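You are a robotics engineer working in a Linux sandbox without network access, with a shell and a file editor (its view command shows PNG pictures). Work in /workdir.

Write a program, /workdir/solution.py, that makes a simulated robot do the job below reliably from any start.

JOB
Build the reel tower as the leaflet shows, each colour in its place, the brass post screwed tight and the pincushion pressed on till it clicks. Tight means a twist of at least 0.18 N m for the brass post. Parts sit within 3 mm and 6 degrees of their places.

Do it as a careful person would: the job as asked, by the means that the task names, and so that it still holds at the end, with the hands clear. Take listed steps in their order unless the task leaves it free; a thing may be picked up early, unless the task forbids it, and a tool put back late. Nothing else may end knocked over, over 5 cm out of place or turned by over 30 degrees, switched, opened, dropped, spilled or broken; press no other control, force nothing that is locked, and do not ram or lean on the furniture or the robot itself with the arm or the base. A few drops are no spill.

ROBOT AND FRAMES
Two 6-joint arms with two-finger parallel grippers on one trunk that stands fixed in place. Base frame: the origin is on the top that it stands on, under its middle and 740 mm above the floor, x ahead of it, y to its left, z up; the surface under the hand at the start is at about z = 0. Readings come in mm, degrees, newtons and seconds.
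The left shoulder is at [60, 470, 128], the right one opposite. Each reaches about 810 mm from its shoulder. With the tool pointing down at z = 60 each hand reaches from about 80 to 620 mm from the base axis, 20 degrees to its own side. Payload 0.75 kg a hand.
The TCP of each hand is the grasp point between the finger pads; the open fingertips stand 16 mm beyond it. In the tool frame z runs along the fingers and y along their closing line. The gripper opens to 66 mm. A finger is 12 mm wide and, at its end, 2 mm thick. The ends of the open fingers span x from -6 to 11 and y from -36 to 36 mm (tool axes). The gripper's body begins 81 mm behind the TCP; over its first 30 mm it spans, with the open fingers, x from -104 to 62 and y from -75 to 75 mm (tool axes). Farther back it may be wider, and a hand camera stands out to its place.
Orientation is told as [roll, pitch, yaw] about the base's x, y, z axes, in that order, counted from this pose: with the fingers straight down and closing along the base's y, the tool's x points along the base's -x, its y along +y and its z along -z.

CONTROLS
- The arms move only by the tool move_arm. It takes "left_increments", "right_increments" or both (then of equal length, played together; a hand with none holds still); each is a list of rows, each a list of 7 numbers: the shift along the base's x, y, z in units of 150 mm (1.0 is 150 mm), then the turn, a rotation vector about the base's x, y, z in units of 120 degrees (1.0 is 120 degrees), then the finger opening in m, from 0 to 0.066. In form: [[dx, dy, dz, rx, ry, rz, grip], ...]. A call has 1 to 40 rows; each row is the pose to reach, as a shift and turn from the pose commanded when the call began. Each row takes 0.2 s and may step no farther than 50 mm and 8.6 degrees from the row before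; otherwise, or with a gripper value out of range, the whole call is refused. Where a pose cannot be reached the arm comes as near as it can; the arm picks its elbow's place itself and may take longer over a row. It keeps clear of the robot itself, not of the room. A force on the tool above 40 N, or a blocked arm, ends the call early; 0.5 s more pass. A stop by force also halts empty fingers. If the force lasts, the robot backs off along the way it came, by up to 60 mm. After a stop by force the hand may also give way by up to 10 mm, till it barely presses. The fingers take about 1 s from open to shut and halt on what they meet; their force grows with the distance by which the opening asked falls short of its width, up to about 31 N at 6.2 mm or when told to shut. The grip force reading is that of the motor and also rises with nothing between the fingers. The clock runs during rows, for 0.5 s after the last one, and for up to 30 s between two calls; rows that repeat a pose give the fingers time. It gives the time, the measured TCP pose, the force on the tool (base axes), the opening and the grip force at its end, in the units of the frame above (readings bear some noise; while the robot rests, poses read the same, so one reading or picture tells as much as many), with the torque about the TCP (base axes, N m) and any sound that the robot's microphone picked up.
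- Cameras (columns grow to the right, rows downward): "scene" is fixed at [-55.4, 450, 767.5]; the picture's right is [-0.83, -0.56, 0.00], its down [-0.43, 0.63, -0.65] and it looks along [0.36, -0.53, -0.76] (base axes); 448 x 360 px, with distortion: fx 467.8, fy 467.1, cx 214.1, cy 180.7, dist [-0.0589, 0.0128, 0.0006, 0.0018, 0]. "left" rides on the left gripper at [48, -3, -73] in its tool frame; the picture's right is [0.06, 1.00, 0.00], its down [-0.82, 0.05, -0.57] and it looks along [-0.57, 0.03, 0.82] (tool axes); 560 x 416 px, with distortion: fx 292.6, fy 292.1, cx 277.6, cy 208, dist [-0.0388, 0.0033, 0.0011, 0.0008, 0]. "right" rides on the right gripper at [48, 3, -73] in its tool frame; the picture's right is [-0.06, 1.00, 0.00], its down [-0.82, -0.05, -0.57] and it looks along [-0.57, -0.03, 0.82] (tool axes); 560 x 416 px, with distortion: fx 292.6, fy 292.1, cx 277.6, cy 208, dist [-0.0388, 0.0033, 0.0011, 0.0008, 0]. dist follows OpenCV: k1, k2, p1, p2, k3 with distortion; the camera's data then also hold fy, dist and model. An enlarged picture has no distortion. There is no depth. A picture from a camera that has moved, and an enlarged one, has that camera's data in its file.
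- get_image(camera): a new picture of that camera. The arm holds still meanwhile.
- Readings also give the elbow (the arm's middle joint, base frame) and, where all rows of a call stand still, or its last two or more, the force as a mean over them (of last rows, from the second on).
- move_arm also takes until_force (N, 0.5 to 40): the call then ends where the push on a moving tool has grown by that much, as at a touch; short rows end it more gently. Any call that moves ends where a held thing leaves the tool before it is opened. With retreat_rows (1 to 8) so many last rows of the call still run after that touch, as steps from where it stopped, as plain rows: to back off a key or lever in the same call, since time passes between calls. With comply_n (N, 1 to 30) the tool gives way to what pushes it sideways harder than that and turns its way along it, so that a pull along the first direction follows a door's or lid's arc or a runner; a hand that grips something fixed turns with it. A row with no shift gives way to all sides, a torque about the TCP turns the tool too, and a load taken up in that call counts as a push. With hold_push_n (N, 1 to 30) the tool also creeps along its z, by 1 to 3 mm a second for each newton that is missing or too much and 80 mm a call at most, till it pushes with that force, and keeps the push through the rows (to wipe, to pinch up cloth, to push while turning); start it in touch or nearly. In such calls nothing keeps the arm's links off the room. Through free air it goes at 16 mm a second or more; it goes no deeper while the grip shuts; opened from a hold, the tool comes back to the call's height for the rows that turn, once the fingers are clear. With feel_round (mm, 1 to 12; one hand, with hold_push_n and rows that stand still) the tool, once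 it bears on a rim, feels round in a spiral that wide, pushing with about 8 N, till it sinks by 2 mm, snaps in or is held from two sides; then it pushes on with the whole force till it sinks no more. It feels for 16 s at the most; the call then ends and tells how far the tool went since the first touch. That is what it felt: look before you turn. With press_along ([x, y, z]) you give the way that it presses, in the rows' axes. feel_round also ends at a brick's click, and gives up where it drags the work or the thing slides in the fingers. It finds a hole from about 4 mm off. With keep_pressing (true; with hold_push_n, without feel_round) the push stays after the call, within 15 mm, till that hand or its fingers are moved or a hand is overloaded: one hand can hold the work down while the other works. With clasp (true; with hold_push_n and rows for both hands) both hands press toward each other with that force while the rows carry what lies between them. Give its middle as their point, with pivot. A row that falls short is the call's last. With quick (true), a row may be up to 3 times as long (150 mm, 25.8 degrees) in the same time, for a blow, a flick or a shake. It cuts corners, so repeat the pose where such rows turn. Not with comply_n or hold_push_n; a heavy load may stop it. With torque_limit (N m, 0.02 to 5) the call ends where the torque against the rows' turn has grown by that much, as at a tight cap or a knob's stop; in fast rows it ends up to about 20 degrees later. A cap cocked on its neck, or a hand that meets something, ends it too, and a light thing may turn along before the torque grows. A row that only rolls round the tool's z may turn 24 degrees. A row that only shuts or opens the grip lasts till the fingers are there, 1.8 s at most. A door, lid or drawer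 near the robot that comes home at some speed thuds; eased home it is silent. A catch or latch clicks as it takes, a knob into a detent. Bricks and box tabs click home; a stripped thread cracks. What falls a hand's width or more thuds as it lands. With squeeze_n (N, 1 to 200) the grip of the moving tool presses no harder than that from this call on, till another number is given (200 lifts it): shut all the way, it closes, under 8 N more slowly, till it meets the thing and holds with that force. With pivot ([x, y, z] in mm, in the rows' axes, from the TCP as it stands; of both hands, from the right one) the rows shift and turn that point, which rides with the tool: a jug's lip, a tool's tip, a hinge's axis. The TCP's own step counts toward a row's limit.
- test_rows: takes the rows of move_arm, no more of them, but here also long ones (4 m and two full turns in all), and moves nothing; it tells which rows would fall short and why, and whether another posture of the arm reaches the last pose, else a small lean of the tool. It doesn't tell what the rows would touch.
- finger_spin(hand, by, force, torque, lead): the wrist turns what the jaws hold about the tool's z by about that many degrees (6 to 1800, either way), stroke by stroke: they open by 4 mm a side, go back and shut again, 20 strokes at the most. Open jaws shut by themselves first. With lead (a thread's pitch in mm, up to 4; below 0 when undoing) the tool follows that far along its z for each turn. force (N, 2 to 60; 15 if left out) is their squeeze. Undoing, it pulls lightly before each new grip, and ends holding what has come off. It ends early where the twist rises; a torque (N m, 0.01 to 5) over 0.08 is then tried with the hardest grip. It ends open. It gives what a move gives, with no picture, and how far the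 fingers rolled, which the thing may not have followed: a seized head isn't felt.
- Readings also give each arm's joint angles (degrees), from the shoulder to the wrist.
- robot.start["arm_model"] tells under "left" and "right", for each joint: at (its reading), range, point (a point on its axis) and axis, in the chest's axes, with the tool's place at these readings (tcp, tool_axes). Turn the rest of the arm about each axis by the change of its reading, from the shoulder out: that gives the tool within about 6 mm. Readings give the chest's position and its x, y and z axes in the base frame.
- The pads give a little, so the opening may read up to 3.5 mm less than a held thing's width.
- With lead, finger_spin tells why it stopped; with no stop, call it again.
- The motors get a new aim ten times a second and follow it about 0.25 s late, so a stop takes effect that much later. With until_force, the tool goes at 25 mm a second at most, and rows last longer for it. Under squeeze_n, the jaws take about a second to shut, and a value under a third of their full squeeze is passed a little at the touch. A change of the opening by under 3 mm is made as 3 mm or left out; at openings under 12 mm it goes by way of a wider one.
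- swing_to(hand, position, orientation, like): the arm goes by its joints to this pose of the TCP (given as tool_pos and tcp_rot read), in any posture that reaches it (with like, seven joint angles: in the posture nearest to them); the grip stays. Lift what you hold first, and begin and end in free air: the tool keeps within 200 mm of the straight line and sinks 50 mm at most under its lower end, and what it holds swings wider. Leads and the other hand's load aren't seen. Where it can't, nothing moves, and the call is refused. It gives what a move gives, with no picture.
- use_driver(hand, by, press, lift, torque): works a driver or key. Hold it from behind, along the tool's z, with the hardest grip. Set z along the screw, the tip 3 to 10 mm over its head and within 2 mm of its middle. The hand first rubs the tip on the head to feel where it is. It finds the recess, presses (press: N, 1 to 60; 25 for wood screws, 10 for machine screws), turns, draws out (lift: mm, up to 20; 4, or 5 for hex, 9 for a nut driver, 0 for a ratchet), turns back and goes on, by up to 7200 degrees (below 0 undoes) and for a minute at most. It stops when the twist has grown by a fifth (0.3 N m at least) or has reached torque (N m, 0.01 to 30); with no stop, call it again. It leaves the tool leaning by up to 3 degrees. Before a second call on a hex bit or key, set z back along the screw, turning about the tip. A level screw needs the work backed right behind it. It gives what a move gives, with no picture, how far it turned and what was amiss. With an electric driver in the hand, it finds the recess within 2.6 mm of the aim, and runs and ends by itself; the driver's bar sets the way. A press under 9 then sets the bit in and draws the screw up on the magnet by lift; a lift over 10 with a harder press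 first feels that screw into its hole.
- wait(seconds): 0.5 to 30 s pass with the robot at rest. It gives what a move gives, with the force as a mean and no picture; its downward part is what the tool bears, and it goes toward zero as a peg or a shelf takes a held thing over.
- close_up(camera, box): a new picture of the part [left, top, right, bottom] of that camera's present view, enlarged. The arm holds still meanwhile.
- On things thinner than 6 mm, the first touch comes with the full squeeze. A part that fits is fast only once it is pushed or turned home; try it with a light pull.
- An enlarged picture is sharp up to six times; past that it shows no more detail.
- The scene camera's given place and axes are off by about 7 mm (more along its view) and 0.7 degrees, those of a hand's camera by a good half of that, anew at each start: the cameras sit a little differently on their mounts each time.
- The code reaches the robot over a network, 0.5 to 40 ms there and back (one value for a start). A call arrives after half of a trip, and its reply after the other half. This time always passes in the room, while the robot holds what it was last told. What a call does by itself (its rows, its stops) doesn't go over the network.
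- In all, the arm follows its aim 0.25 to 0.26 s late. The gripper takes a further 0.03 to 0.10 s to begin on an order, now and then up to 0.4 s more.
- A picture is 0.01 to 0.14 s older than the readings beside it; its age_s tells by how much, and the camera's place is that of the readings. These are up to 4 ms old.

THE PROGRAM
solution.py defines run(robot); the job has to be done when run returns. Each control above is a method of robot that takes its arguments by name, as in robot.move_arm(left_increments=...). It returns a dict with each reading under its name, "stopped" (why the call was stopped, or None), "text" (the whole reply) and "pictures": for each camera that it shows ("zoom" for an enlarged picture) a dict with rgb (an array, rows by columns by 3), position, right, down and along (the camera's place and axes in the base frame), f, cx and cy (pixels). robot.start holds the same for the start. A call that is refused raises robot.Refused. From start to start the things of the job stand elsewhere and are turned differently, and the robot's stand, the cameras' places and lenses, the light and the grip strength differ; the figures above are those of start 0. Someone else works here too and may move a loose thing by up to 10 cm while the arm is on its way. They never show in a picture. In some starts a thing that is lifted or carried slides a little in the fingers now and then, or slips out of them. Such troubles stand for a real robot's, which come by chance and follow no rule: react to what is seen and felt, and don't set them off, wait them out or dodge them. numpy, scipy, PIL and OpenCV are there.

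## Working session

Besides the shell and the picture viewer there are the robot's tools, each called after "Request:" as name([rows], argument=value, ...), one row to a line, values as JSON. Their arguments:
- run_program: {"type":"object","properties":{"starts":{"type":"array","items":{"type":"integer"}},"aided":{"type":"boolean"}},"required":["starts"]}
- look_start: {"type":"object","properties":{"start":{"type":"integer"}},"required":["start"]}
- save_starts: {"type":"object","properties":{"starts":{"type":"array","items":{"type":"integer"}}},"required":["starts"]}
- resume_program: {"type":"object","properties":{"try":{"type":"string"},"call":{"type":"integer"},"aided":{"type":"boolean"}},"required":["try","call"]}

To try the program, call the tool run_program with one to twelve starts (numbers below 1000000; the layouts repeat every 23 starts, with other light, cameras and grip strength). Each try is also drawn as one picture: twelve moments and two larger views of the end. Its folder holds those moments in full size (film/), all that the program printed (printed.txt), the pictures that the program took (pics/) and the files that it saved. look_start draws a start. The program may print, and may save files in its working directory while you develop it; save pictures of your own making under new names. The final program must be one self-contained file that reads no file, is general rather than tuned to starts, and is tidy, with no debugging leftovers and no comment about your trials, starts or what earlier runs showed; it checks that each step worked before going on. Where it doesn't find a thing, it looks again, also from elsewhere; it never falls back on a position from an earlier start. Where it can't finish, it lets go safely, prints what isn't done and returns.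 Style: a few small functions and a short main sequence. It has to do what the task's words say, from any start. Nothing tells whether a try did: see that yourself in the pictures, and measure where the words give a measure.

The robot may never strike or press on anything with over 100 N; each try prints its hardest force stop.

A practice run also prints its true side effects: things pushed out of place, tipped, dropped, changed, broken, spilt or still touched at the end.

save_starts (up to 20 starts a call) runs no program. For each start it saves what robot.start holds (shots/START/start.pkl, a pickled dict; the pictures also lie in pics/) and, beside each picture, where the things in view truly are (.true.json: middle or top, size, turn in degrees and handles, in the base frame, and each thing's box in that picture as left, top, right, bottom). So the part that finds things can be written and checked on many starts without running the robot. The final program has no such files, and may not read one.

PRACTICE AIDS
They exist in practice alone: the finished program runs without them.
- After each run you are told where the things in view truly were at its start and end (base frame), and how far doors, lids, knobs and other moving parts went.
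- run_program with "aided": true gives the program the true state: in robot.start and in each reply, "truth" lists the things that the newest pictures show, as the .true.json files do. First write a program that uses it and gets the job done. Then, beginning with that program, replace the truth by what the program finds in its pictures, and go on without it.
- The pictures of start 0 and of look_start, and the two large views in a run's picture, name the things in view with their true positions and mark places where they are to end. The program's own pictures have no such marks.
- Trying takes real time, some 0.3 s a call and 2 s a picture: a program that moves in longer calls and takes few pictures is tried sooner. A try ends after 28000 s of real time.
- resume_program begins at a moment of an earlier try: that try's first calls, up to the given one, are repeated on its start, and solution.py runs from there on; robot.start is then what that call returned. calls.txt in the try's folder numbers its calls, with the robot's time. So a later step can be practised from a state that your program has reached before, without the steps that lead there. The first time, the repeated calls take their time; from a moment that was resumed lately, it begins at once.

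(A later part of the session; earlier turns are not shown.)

View /workdir/runs/032_start110/film.png

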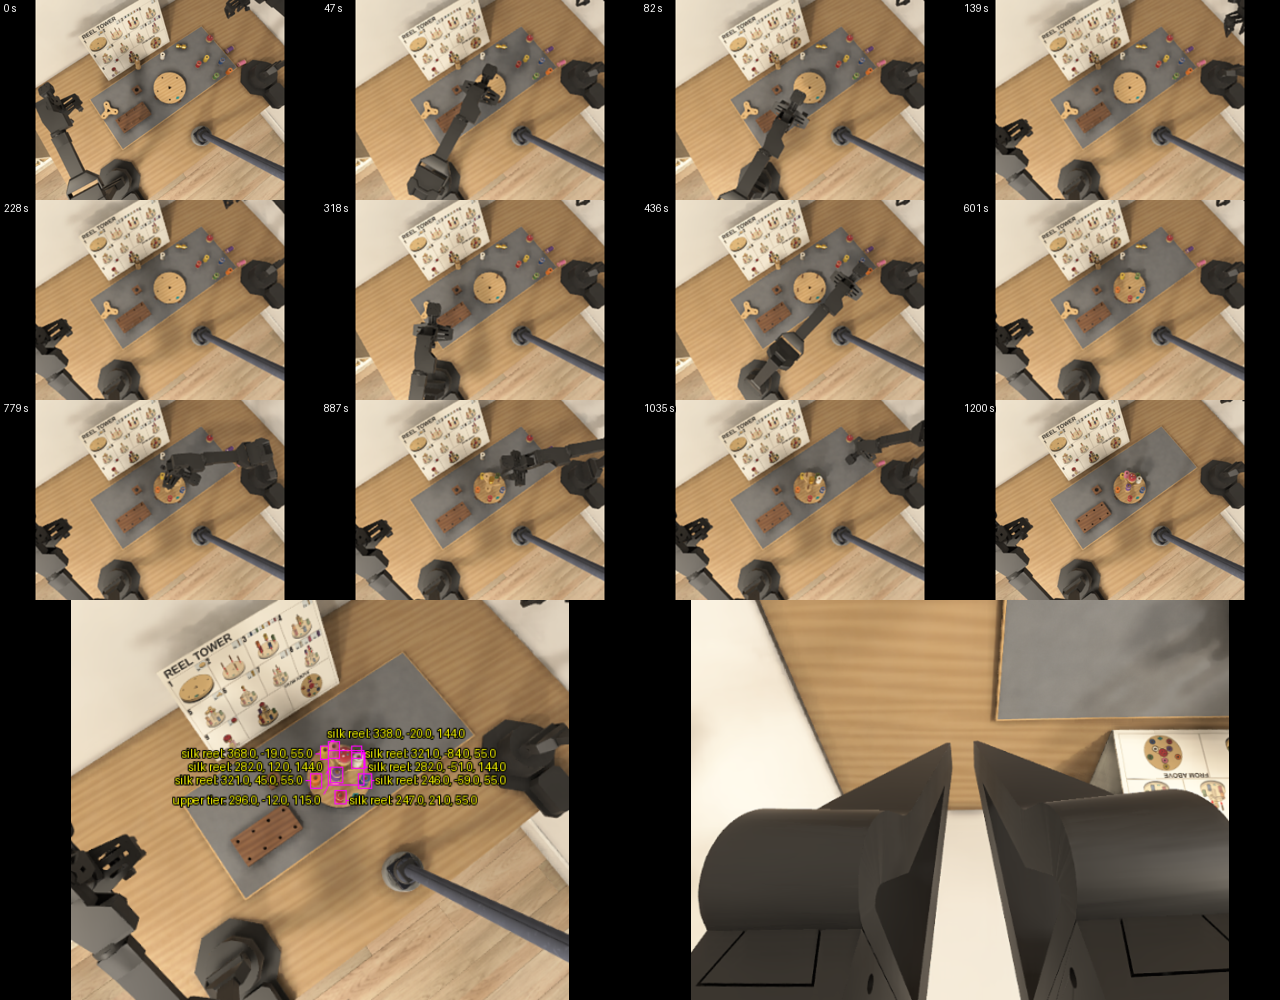

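```bash
cd /workdir && cat src/a_geometry.py src/b_shapes.py
```

```text
"""Builds the reel tower of the leaflet with two soft arms and their hand cameras.

Lengths are in mm and angles in degrees. A pose is a 4 x 4 matrix in the base frame.
"""
import contextlib
import dataclasses
import functools
import itertools

import cv2
import numpy as np
from scipy.ndimage import gaussian_filter1d, grey_dilation
from scipy.optimize import least_squares, linear_sum_assignment
from scipy.spatial import ConvexHull, KDTree
from scipy.spatial.transform import Rotation

X, Y, Z = np.eye(3)
TOOL_DOWN = np.diag([-1., 1, -1])


class Trouble(Exception):
    """A step did not work out."""


# ------------------------------------------------------------------ geometry

def turn(vector):
    """Rotation matrix of a rotation vector."""
    return Rotation.from_rotvec(np.array(vector, float), degrees=True).as_matrix()


def turn_vector(matrix):
    return Rotation.from_matrix(matrix).as_rotvec(degrees=True)


def pose(place=(0, 0, 0), rotation=np.eye(3)):
    matrix = np.eye(4)
    matrix[:3, :3], matrix[:3, 3] = rotation, place
    return matrix


def moved(frame, points):
    return np.asarray(points) @ frame[:3, :3].T + frame[:3, 3]


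def nudged(frame, change):
    """The pose shifted by change[:3] and turned about its own origin by change[3:]."""
    return pose(frame[:3, 3] + change[:3], turn(change[3:]) @ frame[:3, :3])


def shifted(frame, shift):
    return pose(frame[:3, 3] + shift, frame[:3, :3])


def difference(start, end):
    """The change that nudges one pose into another."""
    return np.r_[end[:3, 3] - start[:3, 3], turn_vector(end[:3, :3] @ start[:3, :3].T)]


def unit(vectors):
    return vectors / (np.linalg.norm(vectors, axis=-1, keepdims=True) + 1e-12)


def heading(angles):
    """Level unit vectors at these angles from x."""
    angles = np.radians(angles)
    return np.stack([np.cos(angles), np.sin(angles), 0 * angles], -1)


def bearing(vector):
    return np.degrees(np.arctan2(vector[1], vector[0]))


def angle_between(first, second):
    return np.degrees(np.arccos(np.clip(unit(first) @ unit(second), -1, 1)))


def axes(along, across):
    """Rotation whose z is `along` and whose y is as near as can be to `across`."""
    along = unit(np.asarray(along, float))
    first = unit(np.cross(across, along))
    return np.column_stack([first, np.cross(along, first), along])


def spun(frame, angle):
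    return frame @ pose(rotation=turn(angle * Z))


def turned_like(frame, model, symmetry):
    """A pose, turned about its axis as far toward a model's turn as the symmetry allows."""
    upright = Rotation.align_vectors([frame[:3, 2]], [model[:3, 2]])[0].as_matrix()
    angle = bearing(upright @ model[:3, 0] @ frame[:3, :3])
    return spun(frame, angle if symmetry < 120 else symmetry * round(angle / symmetry))


inverse, length = np.linalg.inv, np.linalg.norm


# ------------------------------------------------------------------ shapes

def ring(radius, height, centre=(0, 0), count=24):
    return radius * heading(np.arange(count) * 360 / count) + [*centre, height]


def flat(corners, height):
    return np.c_[corners, np.full(len(corners), height)]


def box_corners(*spans):
    return np.array(list(itertools.product(*spans)), float)


class Shape:
    """Convex pieces for hiding and bumping, and the lines that a camera sees on them."""

    def __init__(self):
        self.planes, self.pieces, self.cones, self.domes = [], [], [], []
        self.corners, self.points, self.tangents, self.creases, self.skin, self.normals = np.zeros((6, 0, 3))

    def solid(self, corners, spacing=4.):
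        hull = ConvexHull(corners)
        self.planes.append(np.unique(hull.equations.round(5), axis=0))
        self.pieces.append(corners[hull.vertices])
        self.corners = np.vstack(self.pieces)
        if spacing:
            triangles, random = corners[hull.simplices], np.random.default_rng(0)
            areas = length(np.cross(triangles[:, 1] - triangles[:, 0], triangles[:, 2] - triangles[:, 0]), axis=1)
            chosen = random.choice(len(areas), int(hull.area / spacing ** 2) + 1, p=areas / areas.sum())
            self.skin = np.r_[self.skin, np.einsum("ij,ijk->ik", random.dirichlet([1, 1, 1], len(chosen)), triangles[chosen])]
            self.normals = np.r_[self.normals, hull.equations[chosen, :3]]
        return self

    def turned(self, *profile, outlined=True):
        """A convex turned piece from its (radius, height) profile."""
        self.cones += list(zip(profile, profile[1:])) if outlined else []
        return self.solid(np.vstack([ring(radius, height) for radius, height in profile]))

    def dome(self, radius, rise, height):
        """A squashed ball whose middle is at this height."""
        self.domes.append((height * Z, np.array([radius, radius, rise])))
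        return self.turned(*[(radius * np.cos(angle), height + rise * np.sin(angle)) for angle in np.arange(-.5, 1.5, .2)], outlined=False)

    def prism(self, corners, low, high, spacing=4.):
        return self.solid(np.r_[flat(corners, low), flat(corners, high)], spacing)

    def line(self, points, tangents):
        self.points, self.tangents = np.r_[self.points, points], np.r_[self.tangents, unit(tangents)]
        return self

    def circle(self, radius, height, centre=(0, 0)):
        points = ring(radius, height, centre, int(np.clip(3 * radius, 20, 120)))
        return self.line(points, np.cross(Z, points - [*centre, height]))

    def crease(self, radius, height):
        """A soft round edge, which shows only where it is part of the outline."""
        self.creases = np.r_[self.creases, ring(radius, height)]
        return self

    def edges(self, corners, closed=True, spacing=2.):
        for start, end in list(zip(corners, np.roll(corners, -1, 0)))[:None if closed else -1]:
            count = int(length(end - start) / spacing)
            steps = (np.arange(count)[:, None] + 1) / (count + 1)
            self.line(start + steps * (end - start), np.tile(end - start, (count, 1)))
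        return self

    def lines_from(self, eye):
        """Points and tangents of the lines, with the outlines of turned pieces as this eye sees them."""
        creases = self.creases[self.distance(self.creases + 2 * unit(self.creases - eye)) > -.1] if self.planes else self.creases
        points, tangents = [self.points, creases], [self.tangents, unit(np.cross(Z, creases))]
        for (low_radius, low), (high_radius, high) in self.cones:
            cosine = (low_radius + (high_radius - low_radius) * (eye[2] - low) / (high - low)) / (length(eye[:2]) + 1e-6)
            if abs(cosine) < .97:
                count = int(abs(high - low) / 1.6) + 1
                steps = (np.arange(count)[:, None] + .5) / count
                for side in heading(bearing(eye) + np.degrees(np.arccos(cosine)) * np.array([1, -1])):
                    start, end = low_radius * side + low * Z, high_radius * side + high * Z
                    points.append(start + steps * (end - start))
                    tangents.append(np.tile(unit(end - start), (count, 1)))
        for middle, radii in self.domes:
            sight = (eye - middle) / radii
            rim = moved(pose(sight / (sight @ sight), axes(sight, X + Y)), ring(np.sqrt(1 - 1 / (sight @ sight)), 0, count=48))
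            points.append(middle + rim * radii)
            tangents.append(unit(np.cross(sight, rim) * radii))
        return np.vstack(points), np.vstack(tangents)

    def distance(self, points):
        """About how far the points lie outside."""
        return np.min([(points @ planes[:, :3].T + planes[:, 3]).max(-1) for planes in self.planes], 0)

    def hides(self, eye, points):
        """Which of the points lie behind or inside, as seen from the eye."""
        hidden = np.zeros(len(points), bool)
        if not self.planes:
            return hidden
        middle, rays = self.corners.mean(0), points - eye
        nearest = eye + rays * (rays @ (middle - eye) / (rays ** 2).sum(1)).clip(0, 1)[:, None]
        near = length(nearest - middle, axis=1) < length(self.corners - middle, axis=1).max()
        points = points[near]
        for planes in self.planes if near.any() else []:
            height = points @ planes[:, :3].T + planes[:, 3] + .12
            slope = (eye - points) @ planes[:, :3].T + 1e-9
            crossing = -height / slope
            enters, leaves = np.where(slope < 0, crossing, 0).max(1), np.where(slope > 0, crossing, 1).min(1)
            hidden[near] |= np.maximum(enters, 0) < np.minimum(leaves, 1)
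        return hidden


def fingers(opening, margin=0.):
    """The two fingers in the tool's frame, grown by a margin."""
    shape = Shape()
    sections = [(16, -1.5, 10.5, 0, 2.5), (-22, -19, 18, 1.5, 19), (-48, -30, 30, 3, 28), (-62, -31, 31, 4, 29)]
    for side in (1, -1):
        shape.solid(np.vstack([box_corners((back - margin, front + margin),
                                           (side * (opening / 2 + inner - margin), side * (opening / 2 + outer + margin)),
                                           [height + margin]) for height, back, front, inner, outer in sections]), 0)
    return shape


def triangle(side, corner):
    """Corners of a triangle with cut corners, one of them on x; its sides and cuts lie that far from the middle."""
    half = (side - corner / 2) / np.sin(np.radians(60))
    return np.array([(corner * heading(angle) + sign * half * heading(angle + 90))[:2]
                     for angle in (0, 120, 240) for sign in (-1, 1)])


SOCKET, TENON = triangle(6.2, 10), triangle(5.8, 9.4)
FOOT_HOLES, TIER_HOLES = 67 * heading(np.arange(5) * 72.), 37 * heading(np.arange(3) * 120.)
MAT, MAT_TOP, FOOT_HEIGHT = np.array([[-125, -390], [205, 390]]), 9., 24.
RACK_HOLES = box_corners((-27.5, 27.5), (-72, -24, 24, 72), [0])


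def foot_shape():
    """The round foot; its origin is the middle of its top, and its diamond lies toward -x."""
    shape = Shape().turned((86, -FOOT_HEIGHT), (86, 0), outlined=False).circle(86, 0).edges(flat(SOCKET, 0))
    for hole in FOOT_HOLES:
        shape.circle(4.15, 0, hole[:2])
    return shape.edges(flat([(-62.3, 0), (-70, 12.85), (-77.7, 0), (-70, -12.85)], 0))


def slab_shape(half_x, half_y, height, hole_radius, holes):
    """The rack for the pegs, or the small block beside it."""
    corners = np.array([(1, 1), (-1, 1), (-1, -1), (1, -1)]) * [half_x, half_y]
    shape = Shape().prism(corners, 0, height).edges(flat(corners, height)).edges(flat(corners, 0))
    for hole in holes:
        shape.circle(hole_radius, height, hole[:2])
    return shape


def mat_shape():
    """The edges of the mat, about the foot that is fixed on it."""
    shape = Shape()
    for inset, height in (0, -FOOT_HEIGHT - MAT_TOP), (0, -FOOT_HEIGHT), (4, -FOOT_HEIGHT):
        low, high = MAT + [[inset], [-inset]]
        shape.edges(flat([low, (high[0], low[1]), high, (low[0], high[1])], height))
    return shape


def peg_shape():
    return Shape().turned((3, 0), (4, 1.7), (4, 60.3), (3, 62)).circle(3, 0).circle(3, 62).crease(4, 1.7).crease(4, 60.3)


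def reel_shape():
    shape = Shape().turned((13, 0), (13, 3)).turned((12.2, 3), (12.2, 41)).turned((13, 41), (13, 44))
    for radius, height in [(13, .4), (11.85, 0), (5.4, 0), (12.25, 3)]:
        shape.circle(radius, height).circle(radius, 44 - height)
    return shape


def column_shape():
    shape = Shape().turned((15, 13), (15, 21), (12.5, 25)).turned((12.5, 25), (12.5, 76))
    shape.turned((12.5, 76), (15, 80), (15, 88)).turned((2.95, 101.5), (2.95, 113.8), (2, 115))
    for radius, height in [(15, 13), (15, 21), (12.5, 25), (15, 80), (15, 88), (2, 115)]:
        shape.circle(radius, height)
    for low, high in (0, 13), (88, 101.5):
        shape.prism(TENON, low, high).edges(flat(TENON, low + .2)).edges(flat(TENON, high - .2))
        for corner in TENON:
            shape.edges(np.array([[*corner, low], [*corner, high]]), closed=False)
    return shape


def tier_shape():
    shape = Shape().turned((20, 0), (20, 14), outlined=False).edges(flat(SOCKET, 14))
    for hole in TIER_HOLES:
        arc = hole + 15 * heading(bearing(hole) + np.linspace(-90, 90, 19))
        roots = arc[[0, -1]] - .64 * hole
        shape.prism(np.r_[arc, roots][:, :2], 0, 14).circle(4.2, 14, hole[:2])
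        for level in (0 * Z, 14 * Z):
            shape.line(arc + level, np.cross(Z, arc - hole))
            for side in (0, -1):
                shape.edges(np.array([roots[side], arc[side]]) + level, closed=False)
    return shape


def post_shape():
    shape = Shape().turned((11, 0), (11, 16), (7, 20)).turned((7, 20), (7, 30)).turned((7, 30), (11, 34))
    shape.turned((13, 34), (13, 52)).turned((4, 52), (4, 59), (3, 60))
    for radius, height in [(3.8, 0), (11, 0), (11, 16), (13, 34), (13, 52), (3, 60)]:
        shape.circle(radius, height)
    return shape


def cushion_shape():
    return Shape().turned((20, 0), (20, 12), (19.5, 12.5)).circle(20, 0).circle(19.55, 12.5).dome(19.9, 14.3, 18)


@functools.cache
def hand_shape(opening):
    """Fingers, rail, both camera housings and wrist."""
    shape = fingers(opening)
    for spans in [((-35, 35), (-77, 77), (-125, -74)), ((-112, -30), (-26, 26), (-140, -85)),
                  ((30, 64), (-12, 12), (-98, -72)), ((-38, 38), (-38, 38), (-240, -125))]:
        shape.solid(box_corners(*spans), 0)
    return shape


def tilted(place, azimuth=0, tilt=0):
    """A tool pose that points down and leans toward an azimuth; at a positive tilt the camera is underneath."""
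    return pose(place, turn(azimuth * Z) @ turn(-tilt * Y) @ TOOL_DOWN)


@dataclasses.dataclass(eq=False)
class Kind:
    """What parts of one make have in common."""
    shape: Shape
    grips: list = ()          # tool poses in the part's frame
    lying_grips: list = ()    # more of them, for a part on its side
    step: int = 15            # a grip may go round the part's axis by multiples of this
    symmetry: int = 15        # the part is the same after a turn of this much
    reversible: bool = False  # both ends are alike
    flat: bool = False        # it does not lie on its side, and things may lie on it
    weight: float = .1        # N

    def middle(self):
        return (self.shape.corners[:, 2].min() + self.shape.corners[:, 2].max()) / 2 * Z

    def width(self, grip):
        """How wide the part is between the pads."""
        points = moved(inverse(grip), self.shape.skin)
        return 2 * abs(points[(abs(points[:, 0] - 4.5) < 8) & (abs(points[:, 2] - 8) < 9), 1]).max(initial=0)

    def flip(self):
        """Turns the part end for end."""
        return pose(2 * self.middle, turn(180 * X))

    def radius(self):
        return length(self.shape.corners - self.middle, axis=1).max()


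def grips_at(place, azimuth=0, pad=(3, 0, 9), tilts=(0, 12, 24, 34, 44, 54, -24, -36, -46, -56)):
    """Tool poses that put this point of the pads at a place."""
    return [tilted(place, azimuth, tilt) @ inverse(pose(pad)) for tilt in tilts]


def cross_grips(heights, depth, tilts=(90, 72, 108, -90, -72, -108)):
    """Grips across a part at these heights, in which the fingertips reach only so far past its axis."""
    grips = [grip for height in heights for grip in grips_at(height * Z, tilts=tilts)]
    ways = [np.sign(grip[0, 2]) * X for grip in grips]
    return [shifted(grip, way * (depth - (moved(grip, [(-1.5, 0, 16), (10.5, 0, 16)]) @ way).max())) for grip, way in zip(grips, ways)]


FOOT = Kind(foot_shape(), symmetry=72, flat=True)
MAT_EDGES = mat_shape()
RACK = Kind(slab_shape(42, 86.5, 12.5, 4.6, RACK_HOLES), symmetry=180, flat=True)
BLOCK = Kind(slab_shape(20.5, 20.5, 14, 10.5, [0 * X]), symmetry=90, flat=True)
PEG = Kind(peg_shape(), grips_at(44 * Z), cross_grips([44], 4.5, (54, 64, -56, -66)) + cross_grips([14, 31], 4.5),
           reversible=True, weight=0)
REEL = Kind(reel_shape(), grips_at(27 * Z), cross_grips([12, 22], 8) + [pose(22 * Z, axes(-X, Z)) @ pose([-4.5, 0, -14])],
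            reversible=True)
COLUMN = Kind(column_shape(), grips_at(83 * Z), cross_grips([17, 35, 55, 83], 8), symmetry=120, weight=.3)
TIER = Kind(tier_shape(), grips_at((31, 0, 7.5), 180, (4, 0, 11.5)) + grips_at((31, 0, 7.5), 0, (4, 0, 11.5)),
            step=120, symmetry=120, flat=True)
POST = Kind(post_shape(), grips_at(42 * Z), cross_grips([40, 10], 7), weight=1.6)
CUSHION = Kind(cushion_shape(), grips_at(8 * Z, 0, (3, 0, 11)))


@dataclasses.dataclass(eq=False)
class Part:
    name: str
    kind: Kind
    colour: str
    frame: np.ndarray = None  # None while it is not known
    last: np.ndarray = None   # where it was before that
    loose: bool = True

    def forget(self):
        if self.frame is not None:
            self.last, self.frame = self.middle, None

    @property
    def middle(self):
        return moved(self.frame, self.kind.middle)

    @property
    def lying(self):
        return bool(abs(self.frame[2, 2]) < .7)

    @property
    def corners(self):
        return moved(self.frame, self.kind.shape.corners)

    def distance(self, points):
        return self.kind.shape.distance(moved(inverse(self.frame), points))
```

```bash
cd /workdir && cat src/e_bench.py
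```

```text
# ------------------------------------------------------------------ planning

# The plane in which the leaflet leans behind the mat
LEAFLET = np.array([(229 + .506 * height, across, height - 33) for height in range(0, 270, 12) for across in range(-300, 301, 12)])
# The trunk and the arms' bases
ROBOT = np.vstack([ring(radius, height, centre, 60) for centre, radius, low, high in
                   [((0, 0), 60, 0, 70), ((0, 0), 28, 70, 500)]
                   + [((60, side), *drum) for side in (-470, 470) for drum in ((104, 0, 90), (70, 100, 170))]
                   for height in range(low, high + 1, 10)])
WALLS = np.array([705., 715.])  # how far ahead and to either side the room is free
TALLEST = 125.
APPROACH, LIFT = 50., 28.  # how far the hand goes straight to a grip, and straight up from it
GAPES = 19., 9.  # how much wider than a part the fingers open to take it, and where there is little room


@dataclasses.dataclass(eq=False)
class Seat:
    """A place for a part: `offset` is its pose on the `base`, into or onto which it goes by `depth`."""
    part: Part
    base: Part
    offset: np.ndarray
    depth: float = 0
    lead: float = 0  # how much higher still the part has to come in
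    snug: float = 0  # the last of the depth, which takes more than a light push
    landmark: Part = None  # what to take bearings from where the base is too small for that
    tries: int = 0

    @property
    def frame(self):
        return self.base.frame @ self.offset

    @property
    def symmetry(self):
        return self.part.kind.symmetry if self.depth else self.part.kind.step

    def turned_like(self, model):
        return turned_like(self.frame, model, self.symmetry)

    def has_part(self, within, lean=0):
        """Whether the part stands on the seat's axis, no more than so far above its place; the tower may lean so much."""
        local = inverse(self.frame) @ self.part.frame
        aside = 4 + np.radians(lean) * max(self.frame[2, 3] - MAT_TOP - FOOT_HEIGHT, 0)
        return length(local[:2, 3]) < aside and angle_between(local[:3, 2], Z) < 6 + lean and -6 < local[2, 3] < within

    @property
    def started(self):
        return self.has_part(self.depth - 3, 9)


@dataclasses.dataclass
class Plan:
    """How an arm takes a part, seen as at `start`, and puts it in a seat, turned as at `goal`."""
    cost: float = np.inf
    seat: Seat = None
    arm: Arm = None
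    start: np.ndarray = None
    grip: np.ndarray = None
    goal: np.ndarray = None


def cheapest(plans):
    return min(plans, key=lambda plan: plan.cost, default=Plan())


class Bench:
    """Both arms and all that is known to stand on the table; plans moves that keep clear of it."""

    def __init__(self, robot):
        self.right, self.left = self.arms = [Arm(robot, side) for side in ("right", "left")]
        self.foot, self.rack = Part("foot", FOOT, "wood", loose=False), Part("peg rack", RACK, "walnut", loose=False)
        self.parts = [self.foot, self.rack, Part("block", BLOCK, "walnut", loose=False)]
        self.surveyed, self.gape = False, GAPES[0]
        self.tried = []  # the tool's poses at the grips since a part was last fitted

    def add(self, name, kind, colour):
        self.parts.append(Part(name, kind, colour))
        return self.parts[-1]

    def floor(self, points):
        """The height of the mat or the table under these points."""
        local = moved(inverse(self.foot.frame), points)[..., :2]
        return MAT_TOP * ((local > MAT[0]) & (local < MAT[1])).all(-1)

    def level(self, place):
        """The height of whatever a thing at this place would lie on."""
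        tops = [(part, part.corners[:, 2].max()) for part in self.known() if part.kind.flat]
        return max([self.floor(place)] + [top for part, top in tops if part.distance(np.array([*place[:2], top - 2])) < -1])

    def known(self, *left_out):
        return [part for part in self.parts if part.frame is not None and part not in left_out]

    def shapes(self, *left_out):
        return [(part.kind.shape, part.frame) for part in self.known(*left_out)]

    def obstacles(self, *left_out):
        leaflet = moved(self.foot.frame, LEAFLET) if self.foot.frame is not None else np.full((1, 3), 9999.)
        return np.vstack([leaflet, ROBOT] + [moved(part.frame, part.kind.shape.skin) for part in self.known(*left_out)])

    def clearance(self, arm, joints, points, opening, loaded=False):
        """How near the hand, its load and the forearm come to these points; how near the hand comes to the floor."""
        tool, hand = arm.tool_at(joints), hand_shape(round(opening))
        elbow, wrist = arm.chain(joints)[2][2:4]
        high = points[points[:, 2] > min(elbow[2], wrist[2]) - 80] - elbow
        forearm = length(high - (high @ (wrist - elbow) / FOREARM ** 2).clip(0, 1)[:, None] * (wrist - elbow), axis=1) - 42
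        gaps, lows = [forearm.min(initial=40)], []
        for shape, frame in [(hand, tool)] + ([(arm.held.kind.shape, tool @ arm.in_hand)] if loaded else []):
            corners = moved(frame, shape.corners)
            near = points[((points > corners.min(0) - 30) & (points < corners.max(0) + 30)).all(1)]
            gaps += [shape.distance(moved(inverse(frame), near)).min(initial=40), (WALLS - abs(corners[:, :2])).min()]
            lows.append((corners[:, 2] - (self.floor(corners) if self.surveyed else TALLEST)).min())
        return min(gaps), min(lows)

    @staticmethod
    def awkwardness(joints):
        """A cost for postures near the joints' limits, a straight wrist or a stretched elbow."""
        room = np.minimum(joints - JOINT_LOW, JOINT_HIGH - joints)
        return abs(joints[3]) / 30 + abs(joints[5]) / 120 + (np.clip(1 - room / [10, 10, 25, 25, 20, 25], 0, 1) ** 2).sum() * 12

    def pose_cost(self, arm, tools, points, opening):
        """A cost for going through these poses of the tool; infinite where one is out of reach or bumps."""
        path = [arm.joints_for(tool) for tool in tools]
        if any(joints is None for joints in path) or abs(path[-1] - path[0]).max() > 50:
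            return np.inf
        gap, low = np.min([self.clearance(arm, joints, points, opening) for joints in path], 0)
        if gap < 1.5 or low < -1:
            return np.inf
        return max(map(self.awkwardness, path)) + 40 * np.clip(1 - gap / 14, 0, 1) ** 2 + 2 * max(5 - low, 0)

    def take_cost(self, arm, tool, points, width):
        if abs(tool[2, 1]) > .55 or tool[2, 2] > -.4 or arm.joints_for(shifted(tool, (LIFT + 8) * Z)) is None:
            return np.inf
        line = [shifted(tool, -back * tool[:3, 2]) for back in (0, APPROACH / 2, APPROACH)]
        repeats = sum(length((tool - other) * [60, 60, 60, 1]) < 30 for other in self.tried)
        return self.pose_cost(arm, line, points, min(width + self.gape, WIDE_OPEN)) + 25 * abs(tool[2, 1]) + 6 * repeats ** 2

    def put_cost(self, arm, tool, points, width):
        if tool[2, 2] > -.38:
            return np.inf
        return self.pose_cost(arm, [shifted(tool, height * Z) for height in (0, 25, 60)], points, width + 12)

    def plan(self, seat, grips=None):
        """The cheapest way for either arm to take a part and put it in this seat."""
        part, kind = seat.part, seat.part.kind
        points, best, steps = self.obstacles(part), Plan(), np.arange(0, 360, kind.step)
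        turns = steps - steps[:, None]
        underneath = (part.distance(points) < 22) & (points[:, 2] < part.corners[:, 2].min() + 3)
        starts = [part.frame] + [part.frame @ kind.flip] * kind.reversible
        sunk = pose(np.clip((self.floor(part.corners) - part.corners[:, 2]).max(), 0, 5) * Z)  # by an error of sight
        for grip, arm, start in itertools.product(grips or [*kind.grips, *kind.lying_grips * part.lying], self.arms, starts):
            cost, width = angle_between(grip[:3, 2], -Z) / 8 + 4 * (grip[2, 0] > .1), kind.width(grip)
            angles = steps + bearing(start[2]) * part.lying  # so that one of them closes on the level
            if cost < best.cost:
                tools = [sunk @ spun(start, angle) @ grip for angle in angles]
                cost = cost + np.array([[self.take_cost(arm, tool, points[~underneath], width)] for tool in tools])
            if cost.min() < best.cost:
                cost = cost + [self.put_cost(arm, spun(seat.frame, angle) @ grip, points, width) for angle in angles]
                cost[turns % seat.symmetry > 0] = np.inf
            while cost.min() < best.cost:
                take, put = np.unravel_index(cost.argmin(), cost.shape)
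                if not arm.admits(tools[take]):
                    cost[take] = np.inf
                elif not arm.admits(spun(seat.frame, angles[put]) @ grip):
                    cost[:, put] = np.inf
                else:
                    best = Plan(cost.min(), seat, arm, start, spun(np.eye(4), angles[take]) @ grip, spun(seat.frame, turns[take, put]))
        return best

    def plan_with_load(self, arm, seat, margin=25):
        """A plan for the load as it sits: turned as it is, unless another turn is easier by a margin."""
        goal, points = seat.turned_like(arm.load), self.obstacles(arm.held)
        return cheapest(Plan(self.put_cost(arm, spun(goal, angle) @ inverse(arm.in_hand), points, arm.width) + margin * (angle > 0),
                             seat, arm, goal=spun(goal, angle)) for angle in range(0, 360, seat.symmetry))

    def viewpoint(self, arm, point, distance, swing=0, tilt=-15, subject=None):
        """A cost, and a tool pose near this swing and tilt from which the free half of the picture shows a point."""
        from_point, options = pose(-moved(arm.mount(), distance * turn(17 * X) @ Z)), []
        for azimuth, lean in itertools.product(range(-180, 180, 30), range(-30, 61, 15)):
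            tool = tilted(point, bearing(point - arm.shoulder) + azimuth, lean) @ from_point
            joints = arm.joints_for(tool)
            if joints is not None:
                options.append((abs(azimuth - swing) / 30 + abs(lean - tilt) / 8 + self.awkwardness(joints) / 2, tool, joints))
        points = self.obstacles(arm.held)
        for cost, tool, joints in sorted(options, key=lambda option: option[0]):
            eye = moved(tool, arm.mount()[:3, 3])
            hidden = any(part.kind.shape.hides(moved(inverse(part.frame), eye), moved(inverse(part.frame), [point + 3 * Z]))[0]
                         for part in self.known(subject, arm.held))
            if not hidden and min(self.clearance(arm, joints, points, WIDE_OPEN)) > 22:
                return cost, tool
        return np.inf, None

    def face(self, point, distance, arms=None, **wishes):
        """Points a camera at a point; gives the arm that found that easiest, or None if none can."""
        options = [(*self.viewpoint(arm, point, distance, **wishes), arm) for arm in arms or self.arms]
        _, tool, arm = min(options, key=lambda option: option[0] + 2 * option[2].parked)
        if tool is not None:
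            arm.opening = WIDE_OPEN
            self.travel(arm, tool)
            return arm

    def park(self, *arms):
        for arm in arms:
            if not arm.parked:
                arm.drift = np.eye(4)
                self.lift_over(arm, arm.tool_at(PARKED))

    @staticmethod
    def joints_above(arm, tool, height):
        """Joint readings with the tool raised to a height, and drawn in or out as far as the reach asks."""
        outward = heading(bearing(tool[:3, 3] - arm.shoulder))
        for shift in sorted(range(-200, 100, 15), key=abs):
            joints = arm.joints_for(shifted(tool, max(height - tool[2, 3], 0) * Z + shift * outward))
            if joints is not None:
                return joints

    def travel(self, arm, tool):
        """Takes one hand to a pose in free air, with the other out of its way."""
        self.park(*(other for other in self.arms if other is not arm))
        if length(tool[:3, 3] - arm.tool[:3, 3]) > 100:
            arm.drift = np.eye(4)
        self.lift_over(arm, tool)

    def lift_over(self, arm, tool):
        """Takes the hand over everything in between to a pose."""
        start, end, points = arm.joints, arm.joints_for(tool), self.obstacles(arm.held)
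        if end is None:
            raise Trouble(f"the {arm.side} hand cannot reach there")

        def gap(joints):
            return self.clearance(arm, joints, points, max(arm.width, arm.opening), arm.held is not None)

        needed, lowest = np.minimum(np.minimum(gap(start), gap(end)) - 3, [18, 130])
        far = length(tool[:2, 3] - arm.tool[:2, 3]) > 110
        routes = []
        for height in range(0, 420, 30):
            up, over = (self.joints_above(arm, ends, height) for ends in (arm.tool, tool))
            if up is None or over is None or 0 < height < min(arm.tool[2, 3], tool[2, 3]):
                continue
            legs = [arm.joint_path(*leg) for leg in ((start, up), (up, over), (over, end))]
            legs[1] = legs[1] or [over]
            gaps = [np.reshape([gap(joints) for joints in leg], (-1, 2)) for leg in legs]
            slack = min(np.vstack(gaps)[:, 0].min() - needed, np.vstack(gaps)[:, 1].min() - lowest,
                        gaps[1][len(gaps[1]) // 4:len(gaps[1]) * 3 // 4 + 1, 1].min() - 70 * far)
            routes.append((slack, sum(legs, [])))
            if slack >= 0:
                break
        if not routes:
            raise Trouble(f"the {arm.side} hand finds no way there")
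        arm.follow(max(routes, key=lambda route: route[0])[1])
```

```bash
cd /workdir && cat src/f_looking.py
```

```text
# ------------------------------------------------------------------ looking

TABLE = np.array([[10, -580], [520, 340]])
SURE, PLAUSIBLE, GONE = .45, .26, .12  # merits


def foot_in(bench, view):
    """The pose at which a picture shows the foot, turned as its diamond tells, or None."""
    guesses = best_guesses(bench.foot, [Search(view, [])], lambda places: places[:, 0] > 0, lambda place: MAT_TOP, 5)
    for frame in [part.frame for part in bench.known()] + [frame for _, frame, _ in guesses]:
        frame = fit(FOOT.shape, frame, [view], [8, 8, 10, 4, 4, 4], (25, 10, 4))
        pixels = view.project(moved(frame, -70 * heading(np.arange(5) * 72.)))
        redness = tint_of(view.colours(pixels), view.grey)[:, 0]
        frame = fit(FOOT.shape, spun(frame, 72 * redness.argmin()), [view], [3, 3, 5, 2, 2, 2], (5, 2.5, 1.2))
        support = borne_out(FOOT.shape, frame, [view]).mean()
        note("foot", view, frame, support, redness)  # dev
        if support > .8 and view.shows(pixels).all() and redness.min() < np.median(redness) - .3:
            return frame


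def add_sighting(bench, arm):
    """Looks at the foot, and fits its place and the errors of both arms to all sightings of it."""
    view = arm.look(moved(bench.foot.frame, ring(100, 0)) if arm.sightings else None)
    view.grey = arm.grey = grey_of([view]) if arm.grey is None else arm.grey
    seen = foot_in(bench, view)
    if seen is None:
        return
    arm.sightings.append((arm.joints, inverse(view.frame) @ seen))
    rough = seen if bench.foot.frame is None else bench.foot.frame

    def foot_at(values):
        return pose([values[30], values[31], MAT_TOP + FOOT_HEIGHT], turn(values[32] * Z))

    def misfits(values):
        return np.r_[bench.right.misfits(values[:15], foot_at(values)), bench.left.misfits(values[15:30], foot_at(values))]

    start = np.r_[bench.right.errors, bench.left.errors, rough[:2, 3], bearing(rough[:3, 0])]
    values = least_squares(misfits, start, loss="soft_l1" if len(arm.sightings) > 3 else "linear", max_nfev=10).x
    bench.right.errors, bench.left.errors, bench.foot.frame = values[:15], values[15:30], foot_at(values)
    note("calibrated", arm.side, values[30:], arm.errors, abs(misfits(values)).max())  # dev


def calibrate(bench):
    """Finds the tower's foot and has both hands look at it from several sides."""
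    for place in [(300, -60), (300, -240), (300, 120), (170, -100), (430, -100)]:
        if bench.foot.frame is None and bench.face(np.array([*place, 40.]), 340, [bench.right]):
            add_sighting(bench, bench.right)
    wishes = [(300, 0, 15), (270, -60, 15), (250, -90, -15), (250, 0, -30), (250, 90, -15), (270, 60, 15), (330, 0, 30)]
    for arm in bench.arms:
        for distance, swing, tilt in wishes if bench.known() else []:
            if bench.face(bench.foot.frame[:3, 3], distance, [arm], swing=swing, tilt=tilt):
                add_sighting(bench, arm)
        if len(arm.sightings) < 2:
            raise Trouble(f"the {arm.side} hand cannot make out the tower's foot")


def table_region(bench, margin, centres=None):
    """A test for points: on the table in front of the leaflet and, with centres, within arm's length of one."""
    def region(points):
        inside = ((points[:, :2] >= TABLE[0] - margin) & (points[:, :2] <= TABLE[1] + margin)).all(1)
        inside &= moved(inverse(bench.foot.frame), points)[:, 0] < LEAFLET[0, 0] - 4
        return inside if centres is None else inside & (length(points[:, None, :2] - centres[:, :2], axis=2).min(1) < 110 + margin)
    return region


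def sweep(bench, region, tilt):
    """Pictures that between them show all of a region of the table, and what may stand there."""
    places, views = box_corners(range(-60, 600, 48), range(-660, 660, 48), [0]), []
    bases = np.array([[0, 0], *(arm.shoulder[:2] for arm in bench.arms)])
    places = places[region(places) & (length(places[:, None, :2] - bases, axis=2) > [80, 125, 125]).all(1)]
    while len(places):
        near = length(places[:, None] - places, axis=2) < 140
        hand = min(bench.arms, key=lambda arm: arm.parked).tool[:3, 3]
        target = places[np.argmax(near.sum(1) - length(places - hand, axis=1) / 25)]
        arm, done = bench.face(target + 50 * Z, 290, tilt=tilt), length(places - target, axis=1) < 30
        if arm:
            views.append(view := arm.look())
            around = (places[:, None] + np.r_[ring(25, 0, count=4), [55 * Z]]).reshape(-1, 3)
            shown = view.shows(view.project(around)) & ~view.hidden(around) & (unit(view.eye - around)[:, 2] > .7)
            done |= shown.reshape(len(places), -1).all(1)
        places = places[~done]
    return views


def visible_points(view, part, frame, others):
    """The points on a part's faces that a picture shows, and their share of those turned toward it."""
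    points = facing_points(view, part.kind.shape, frame)
    shown = view.shows(view.project(points)) & ~view.hidden(points, others)
    return points[shown], shown.mean()


def clearest(part, frame, views, others):
    """Weights and pictures of the few that show a part at this pose best."""
    middle = moved(frame, part.kind.middle)
    shares = [(visible_points(view, part, frame, others)[1], view) for view in views if view.shows(view.project(middle))]
    return sorted(((share ** 2 * view.scale(middle), view) for share, view in shares if share > .5), key=lambda pair: -pair[0])[:4]


def merit(bench, part, frame, views):
    """How well the lines and the colour in these pictures bear out a part near this pose, and the pose that fits them."""
    others, shape = bench.shapes(part), part.kind.shape
    ranked, pivot = clearest(part, frame, views, others), pose(moved(frame, part.kind.middle))
    if not ranked:
        return 0, frame
    frame = fit(shape, frame, [view for _, view in ranked], freedom(frame, pivot, [4, 4, 4, 4, 4, 4]), (9, 4), others)
    supports, tints = [], []
    for _, view in ranked:
        near = fit(shape, frame, [view], freedom(frame, pivot, [2, 2, 1, 1, 1, 1]), (3, 1.2), others)
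        supports.append(borne_out(shape, near, [view], others).mean())
        tints += list(tint_of(view.colours(view.project(np.r_[visible_points(view, part, near, others)[0], [pivot[:3, 3]]])), view.grey))
    support = np.average([.5, *supports], weights=[.3] + [min(weight, 2) for weight, _ in ranked])
    colour = likeness(np.median(tints, 0), part.colour)
    note("guess", part, ranked[0][1], frame, len(ranked), support, colour, np.median(tints, 0))  # dev
    return support ** 2 * colour ** .3, frame


def clashes(bench, part, frame):
    """Whether a part at this pose would be inside another, or under what it should lie on."""
    points, middle = moved(frame, part.kind.shape.skin[::3]), moved(frame, part.kind.middle)
    return middle[2] < bench.level(middle) - 1 or any((other.distance(points) < -2).mean() > .08 for other in bench.known(part))


def candidates(bench, parts, views, region, count):
    """Merits and poses at which these pictures may show each of the parts."""
    searches = [Search(view, bench.known()) for view in views]
    for part in parts:
        tried, kind = [], part.kind
        for hole in RACK_HOLES if kind is PEG and bench.rack.frame is not None else []:
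            yield *merit(bench, part, bench.rack.frame @ pose(hole), views), part
        for _, guess, view in best_guesses(part, searches, region, bench.level, count):
            middle = moved(guess, kind.middle)
            guess = fit(kind.shape, guess, [view], freedom(guess, pose(middle), [4, 4, 3, 4, 4, 6]), (6, 2.5, 1), bench.shapes(part))
            support = borne_out(kind.shape, guess, [view], bench.shapes(part)).mean()
            sight, lowest = view.eye - middle, moved(guess, kind.shape.corners)[:, 2].min()
            for floor in {bench.level(point) for point in middle + ring(14, 0, count=4) if support > .5}:
                frame = shifted(guess, sight * (floor - lowest) / sight[2])
                marks = moved(frame, [0 * Z, 2 * kind.middle, 20 * X * kind.flat])
                if all(abs(marks - other).max() > 4 for other in tried):
                    tried.append(marks)
                    yield *merit(bench, part, frame, views), part


def variants(bench, part):
    """The poses of a part that a far look may have confused; the pincushion leans only where it is off an edge."""
    kind = part.kind
    if kind is CUSHION:
        inner, outer = (np.array([bench.level(point) for point in part.middle + ring(radius, 0)]) for radius in (5, 22))
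        axis = unit(np.cross((outer - outer.max()) @ ring(1, 0), Z))
        return [pose(part.middle, turn(lean * axis)) @ pose(-kind.middle) for lean in [0] + [12, 22] * bool(inner.min() < outer.max())]
    if kind is PEG:
        return [part.frame @ pose(slide * Z) for slide in (0, -7, 7)]
    ends = [part.frame] + [part.frame @ kind.flip] * (part.lying and not kind.reversible)
    return [spun(end, roll) for end in ends for roll in range(0, 15 if kind.flat else kind.symmetry, 15)]


def inspect(bench, part):
    """Measures a part's pose from near by, or forgets it if it is not there; gives the wide pictures taken.

    A part that hardly stands out from its background is looked at again from the other side.
    """
    views = []
    for swing in 0, 150:
        arm = bench.face(part.middle, 270, swing=swing, tilt=10, subject=part)
        if arm is None:
            return views
        views.append(arm.look())
        close = arm.look(part.middle + ring(part.kind.radius + 22, 0))
        worth, frame = max((merit(bench, part, variant, [close]) for variant in variants(bench, part)), key=lambda result: result[0])
        note("inspect", part, [views[-1], close], frame, worth)  # dev
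        if worth > PLAUSIBLE:
            part.frame = frame
            return views
        if worth < GONE:
            break
    part.forget()
    return views


def likeliest_first(found, parts):
    """Candidates in order of merit, headed by those that between them give the parts the best places, one each."""
    found = sorted(found, key=lambda one: -one[0])
    middles = np.reshape([moved(frame, part.kind.middle)[:2] for _, frame, part in found], (-1, 2))
    cells = [(parts.index(part), (length(middles - middle, axis=1) < 22).argmax()) for middle, (*_, part) in zip(middles, found)]
    table = np.zeros((len(parts), len(found)))
    for cell, (worth, *_) in zip(cells, found):
        table[cell] = max(table[cell], worth - GONE)
    chosen = set(zip(*linear_sum_assignment(table, maximize=True)))
    return [one for one, cell in sorted(zip(found, cells), key=lambda pair: pair[1] not in chosen)]


def find(bench, parts, views, region):
    """Gives a pose to those of the parts that the pictures show."""
    for count in (9, 30):
        missing, doubted = [part for part in parts if part.frame is None], []
        found = list(candidates(bench, missing, views, region, count)) if missing else []
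        for worth, frame, part in likeliest_first(found, missing):
            if part.frame is None and worth > GONE and doubted.count(part) < 3 and not clashes(bench, part, frame):
                part.frame, last = frame, part.last
                note("found", part, worth)  # dev
                if worth < SURE:
                    doubted.append(part)
                    views = views + inspect(bench, part)
                    part.last = last


def look_alikes(bench, parts):
    """The loose parts that may have been taken for one of these."""
    return [other for other in bench.known() if other.loose and any(
        other.kind is not part.kind and likeness(np.array(TINTS[other.colour]), part.colour) > .3 for part in parts)]


def search_for(bench, parts):
    """Looks for parts whose pose is not known: round where they were last, then everywhere, from two slants."""
    missing = parts
    for nearby, margin, tilt in (True, 10, 0), (False, 0, 0), (False, 60, 20):
        missing = [part for part in missing if part.frame is None]
        for other in [] if nearby else look_alikes(bench, missing):
            other.forget()
            missing.append(other)
        centres = np.array([part.last for part in missing if part.last is not None]) if nearby else None
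        if missing and (centres is None or len(centres)):
            bench.surveyed = False
            find(bench, missing, sweep(bench, table_region(bench, margin, centres), tilt), table_region(bench, margin + 50, centres))
    bench.surveyed = True
    for part in parts:
        part.last = None


def survey(bench):
    """Finds everything on the table. The pegs are taken to stand in their rack till a closer look tells otherwise."""
    views, region = sweep(bench, table_region(bench, 0), -15), table_region(bench, 60)
    find(bench, [part for part in bench.parts if not part.loose], views, region)
    if bench.rack.frame is not None:
        bench.rack.frame = pose([*bench.rack.middle[:2], MAT_TOP], turn(bearing(bench.rack.frame[:3, 0]) * Z))
        holes = sorted(moved(bench.rack.frame, RACK_HOLES), key=lambda hole: length(hole - bench.foot.middle))
        for peg, hole in zip([part for part in bench.parts if part.kind is PEG], holes):
            peg.frame = pose(hole)
    find(bench, bench.parts, views, region)
    search_for(bench, bench.parts)


def locate(bench, part):
    """Makes sure of where a part is, and that none of the loose ones around it has been moved."""
    for _ in range(3):
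        search_for(bench, [other for other in bench.parts if other is part or other.last is not None])
        if part.frame is None:
            break
        views = inspect(bench, part)
        for other in bench.known(part):
            if other.loose and other.kind is not PEG and any(weight > .55 for weight, _ in clearest(other, other.frame, views, bench.shapes(other))):
                if merit(bench, other, other.frame, views)[0] < GONE:
                    note("gone", other.name)  # dev
                    other.forget()
        if all(other.frame is not None or other.last is None for other in bench.parts):
            return
    if part.frame is None:
        raise Trouble(f"the {part.name} is not to be found")
```

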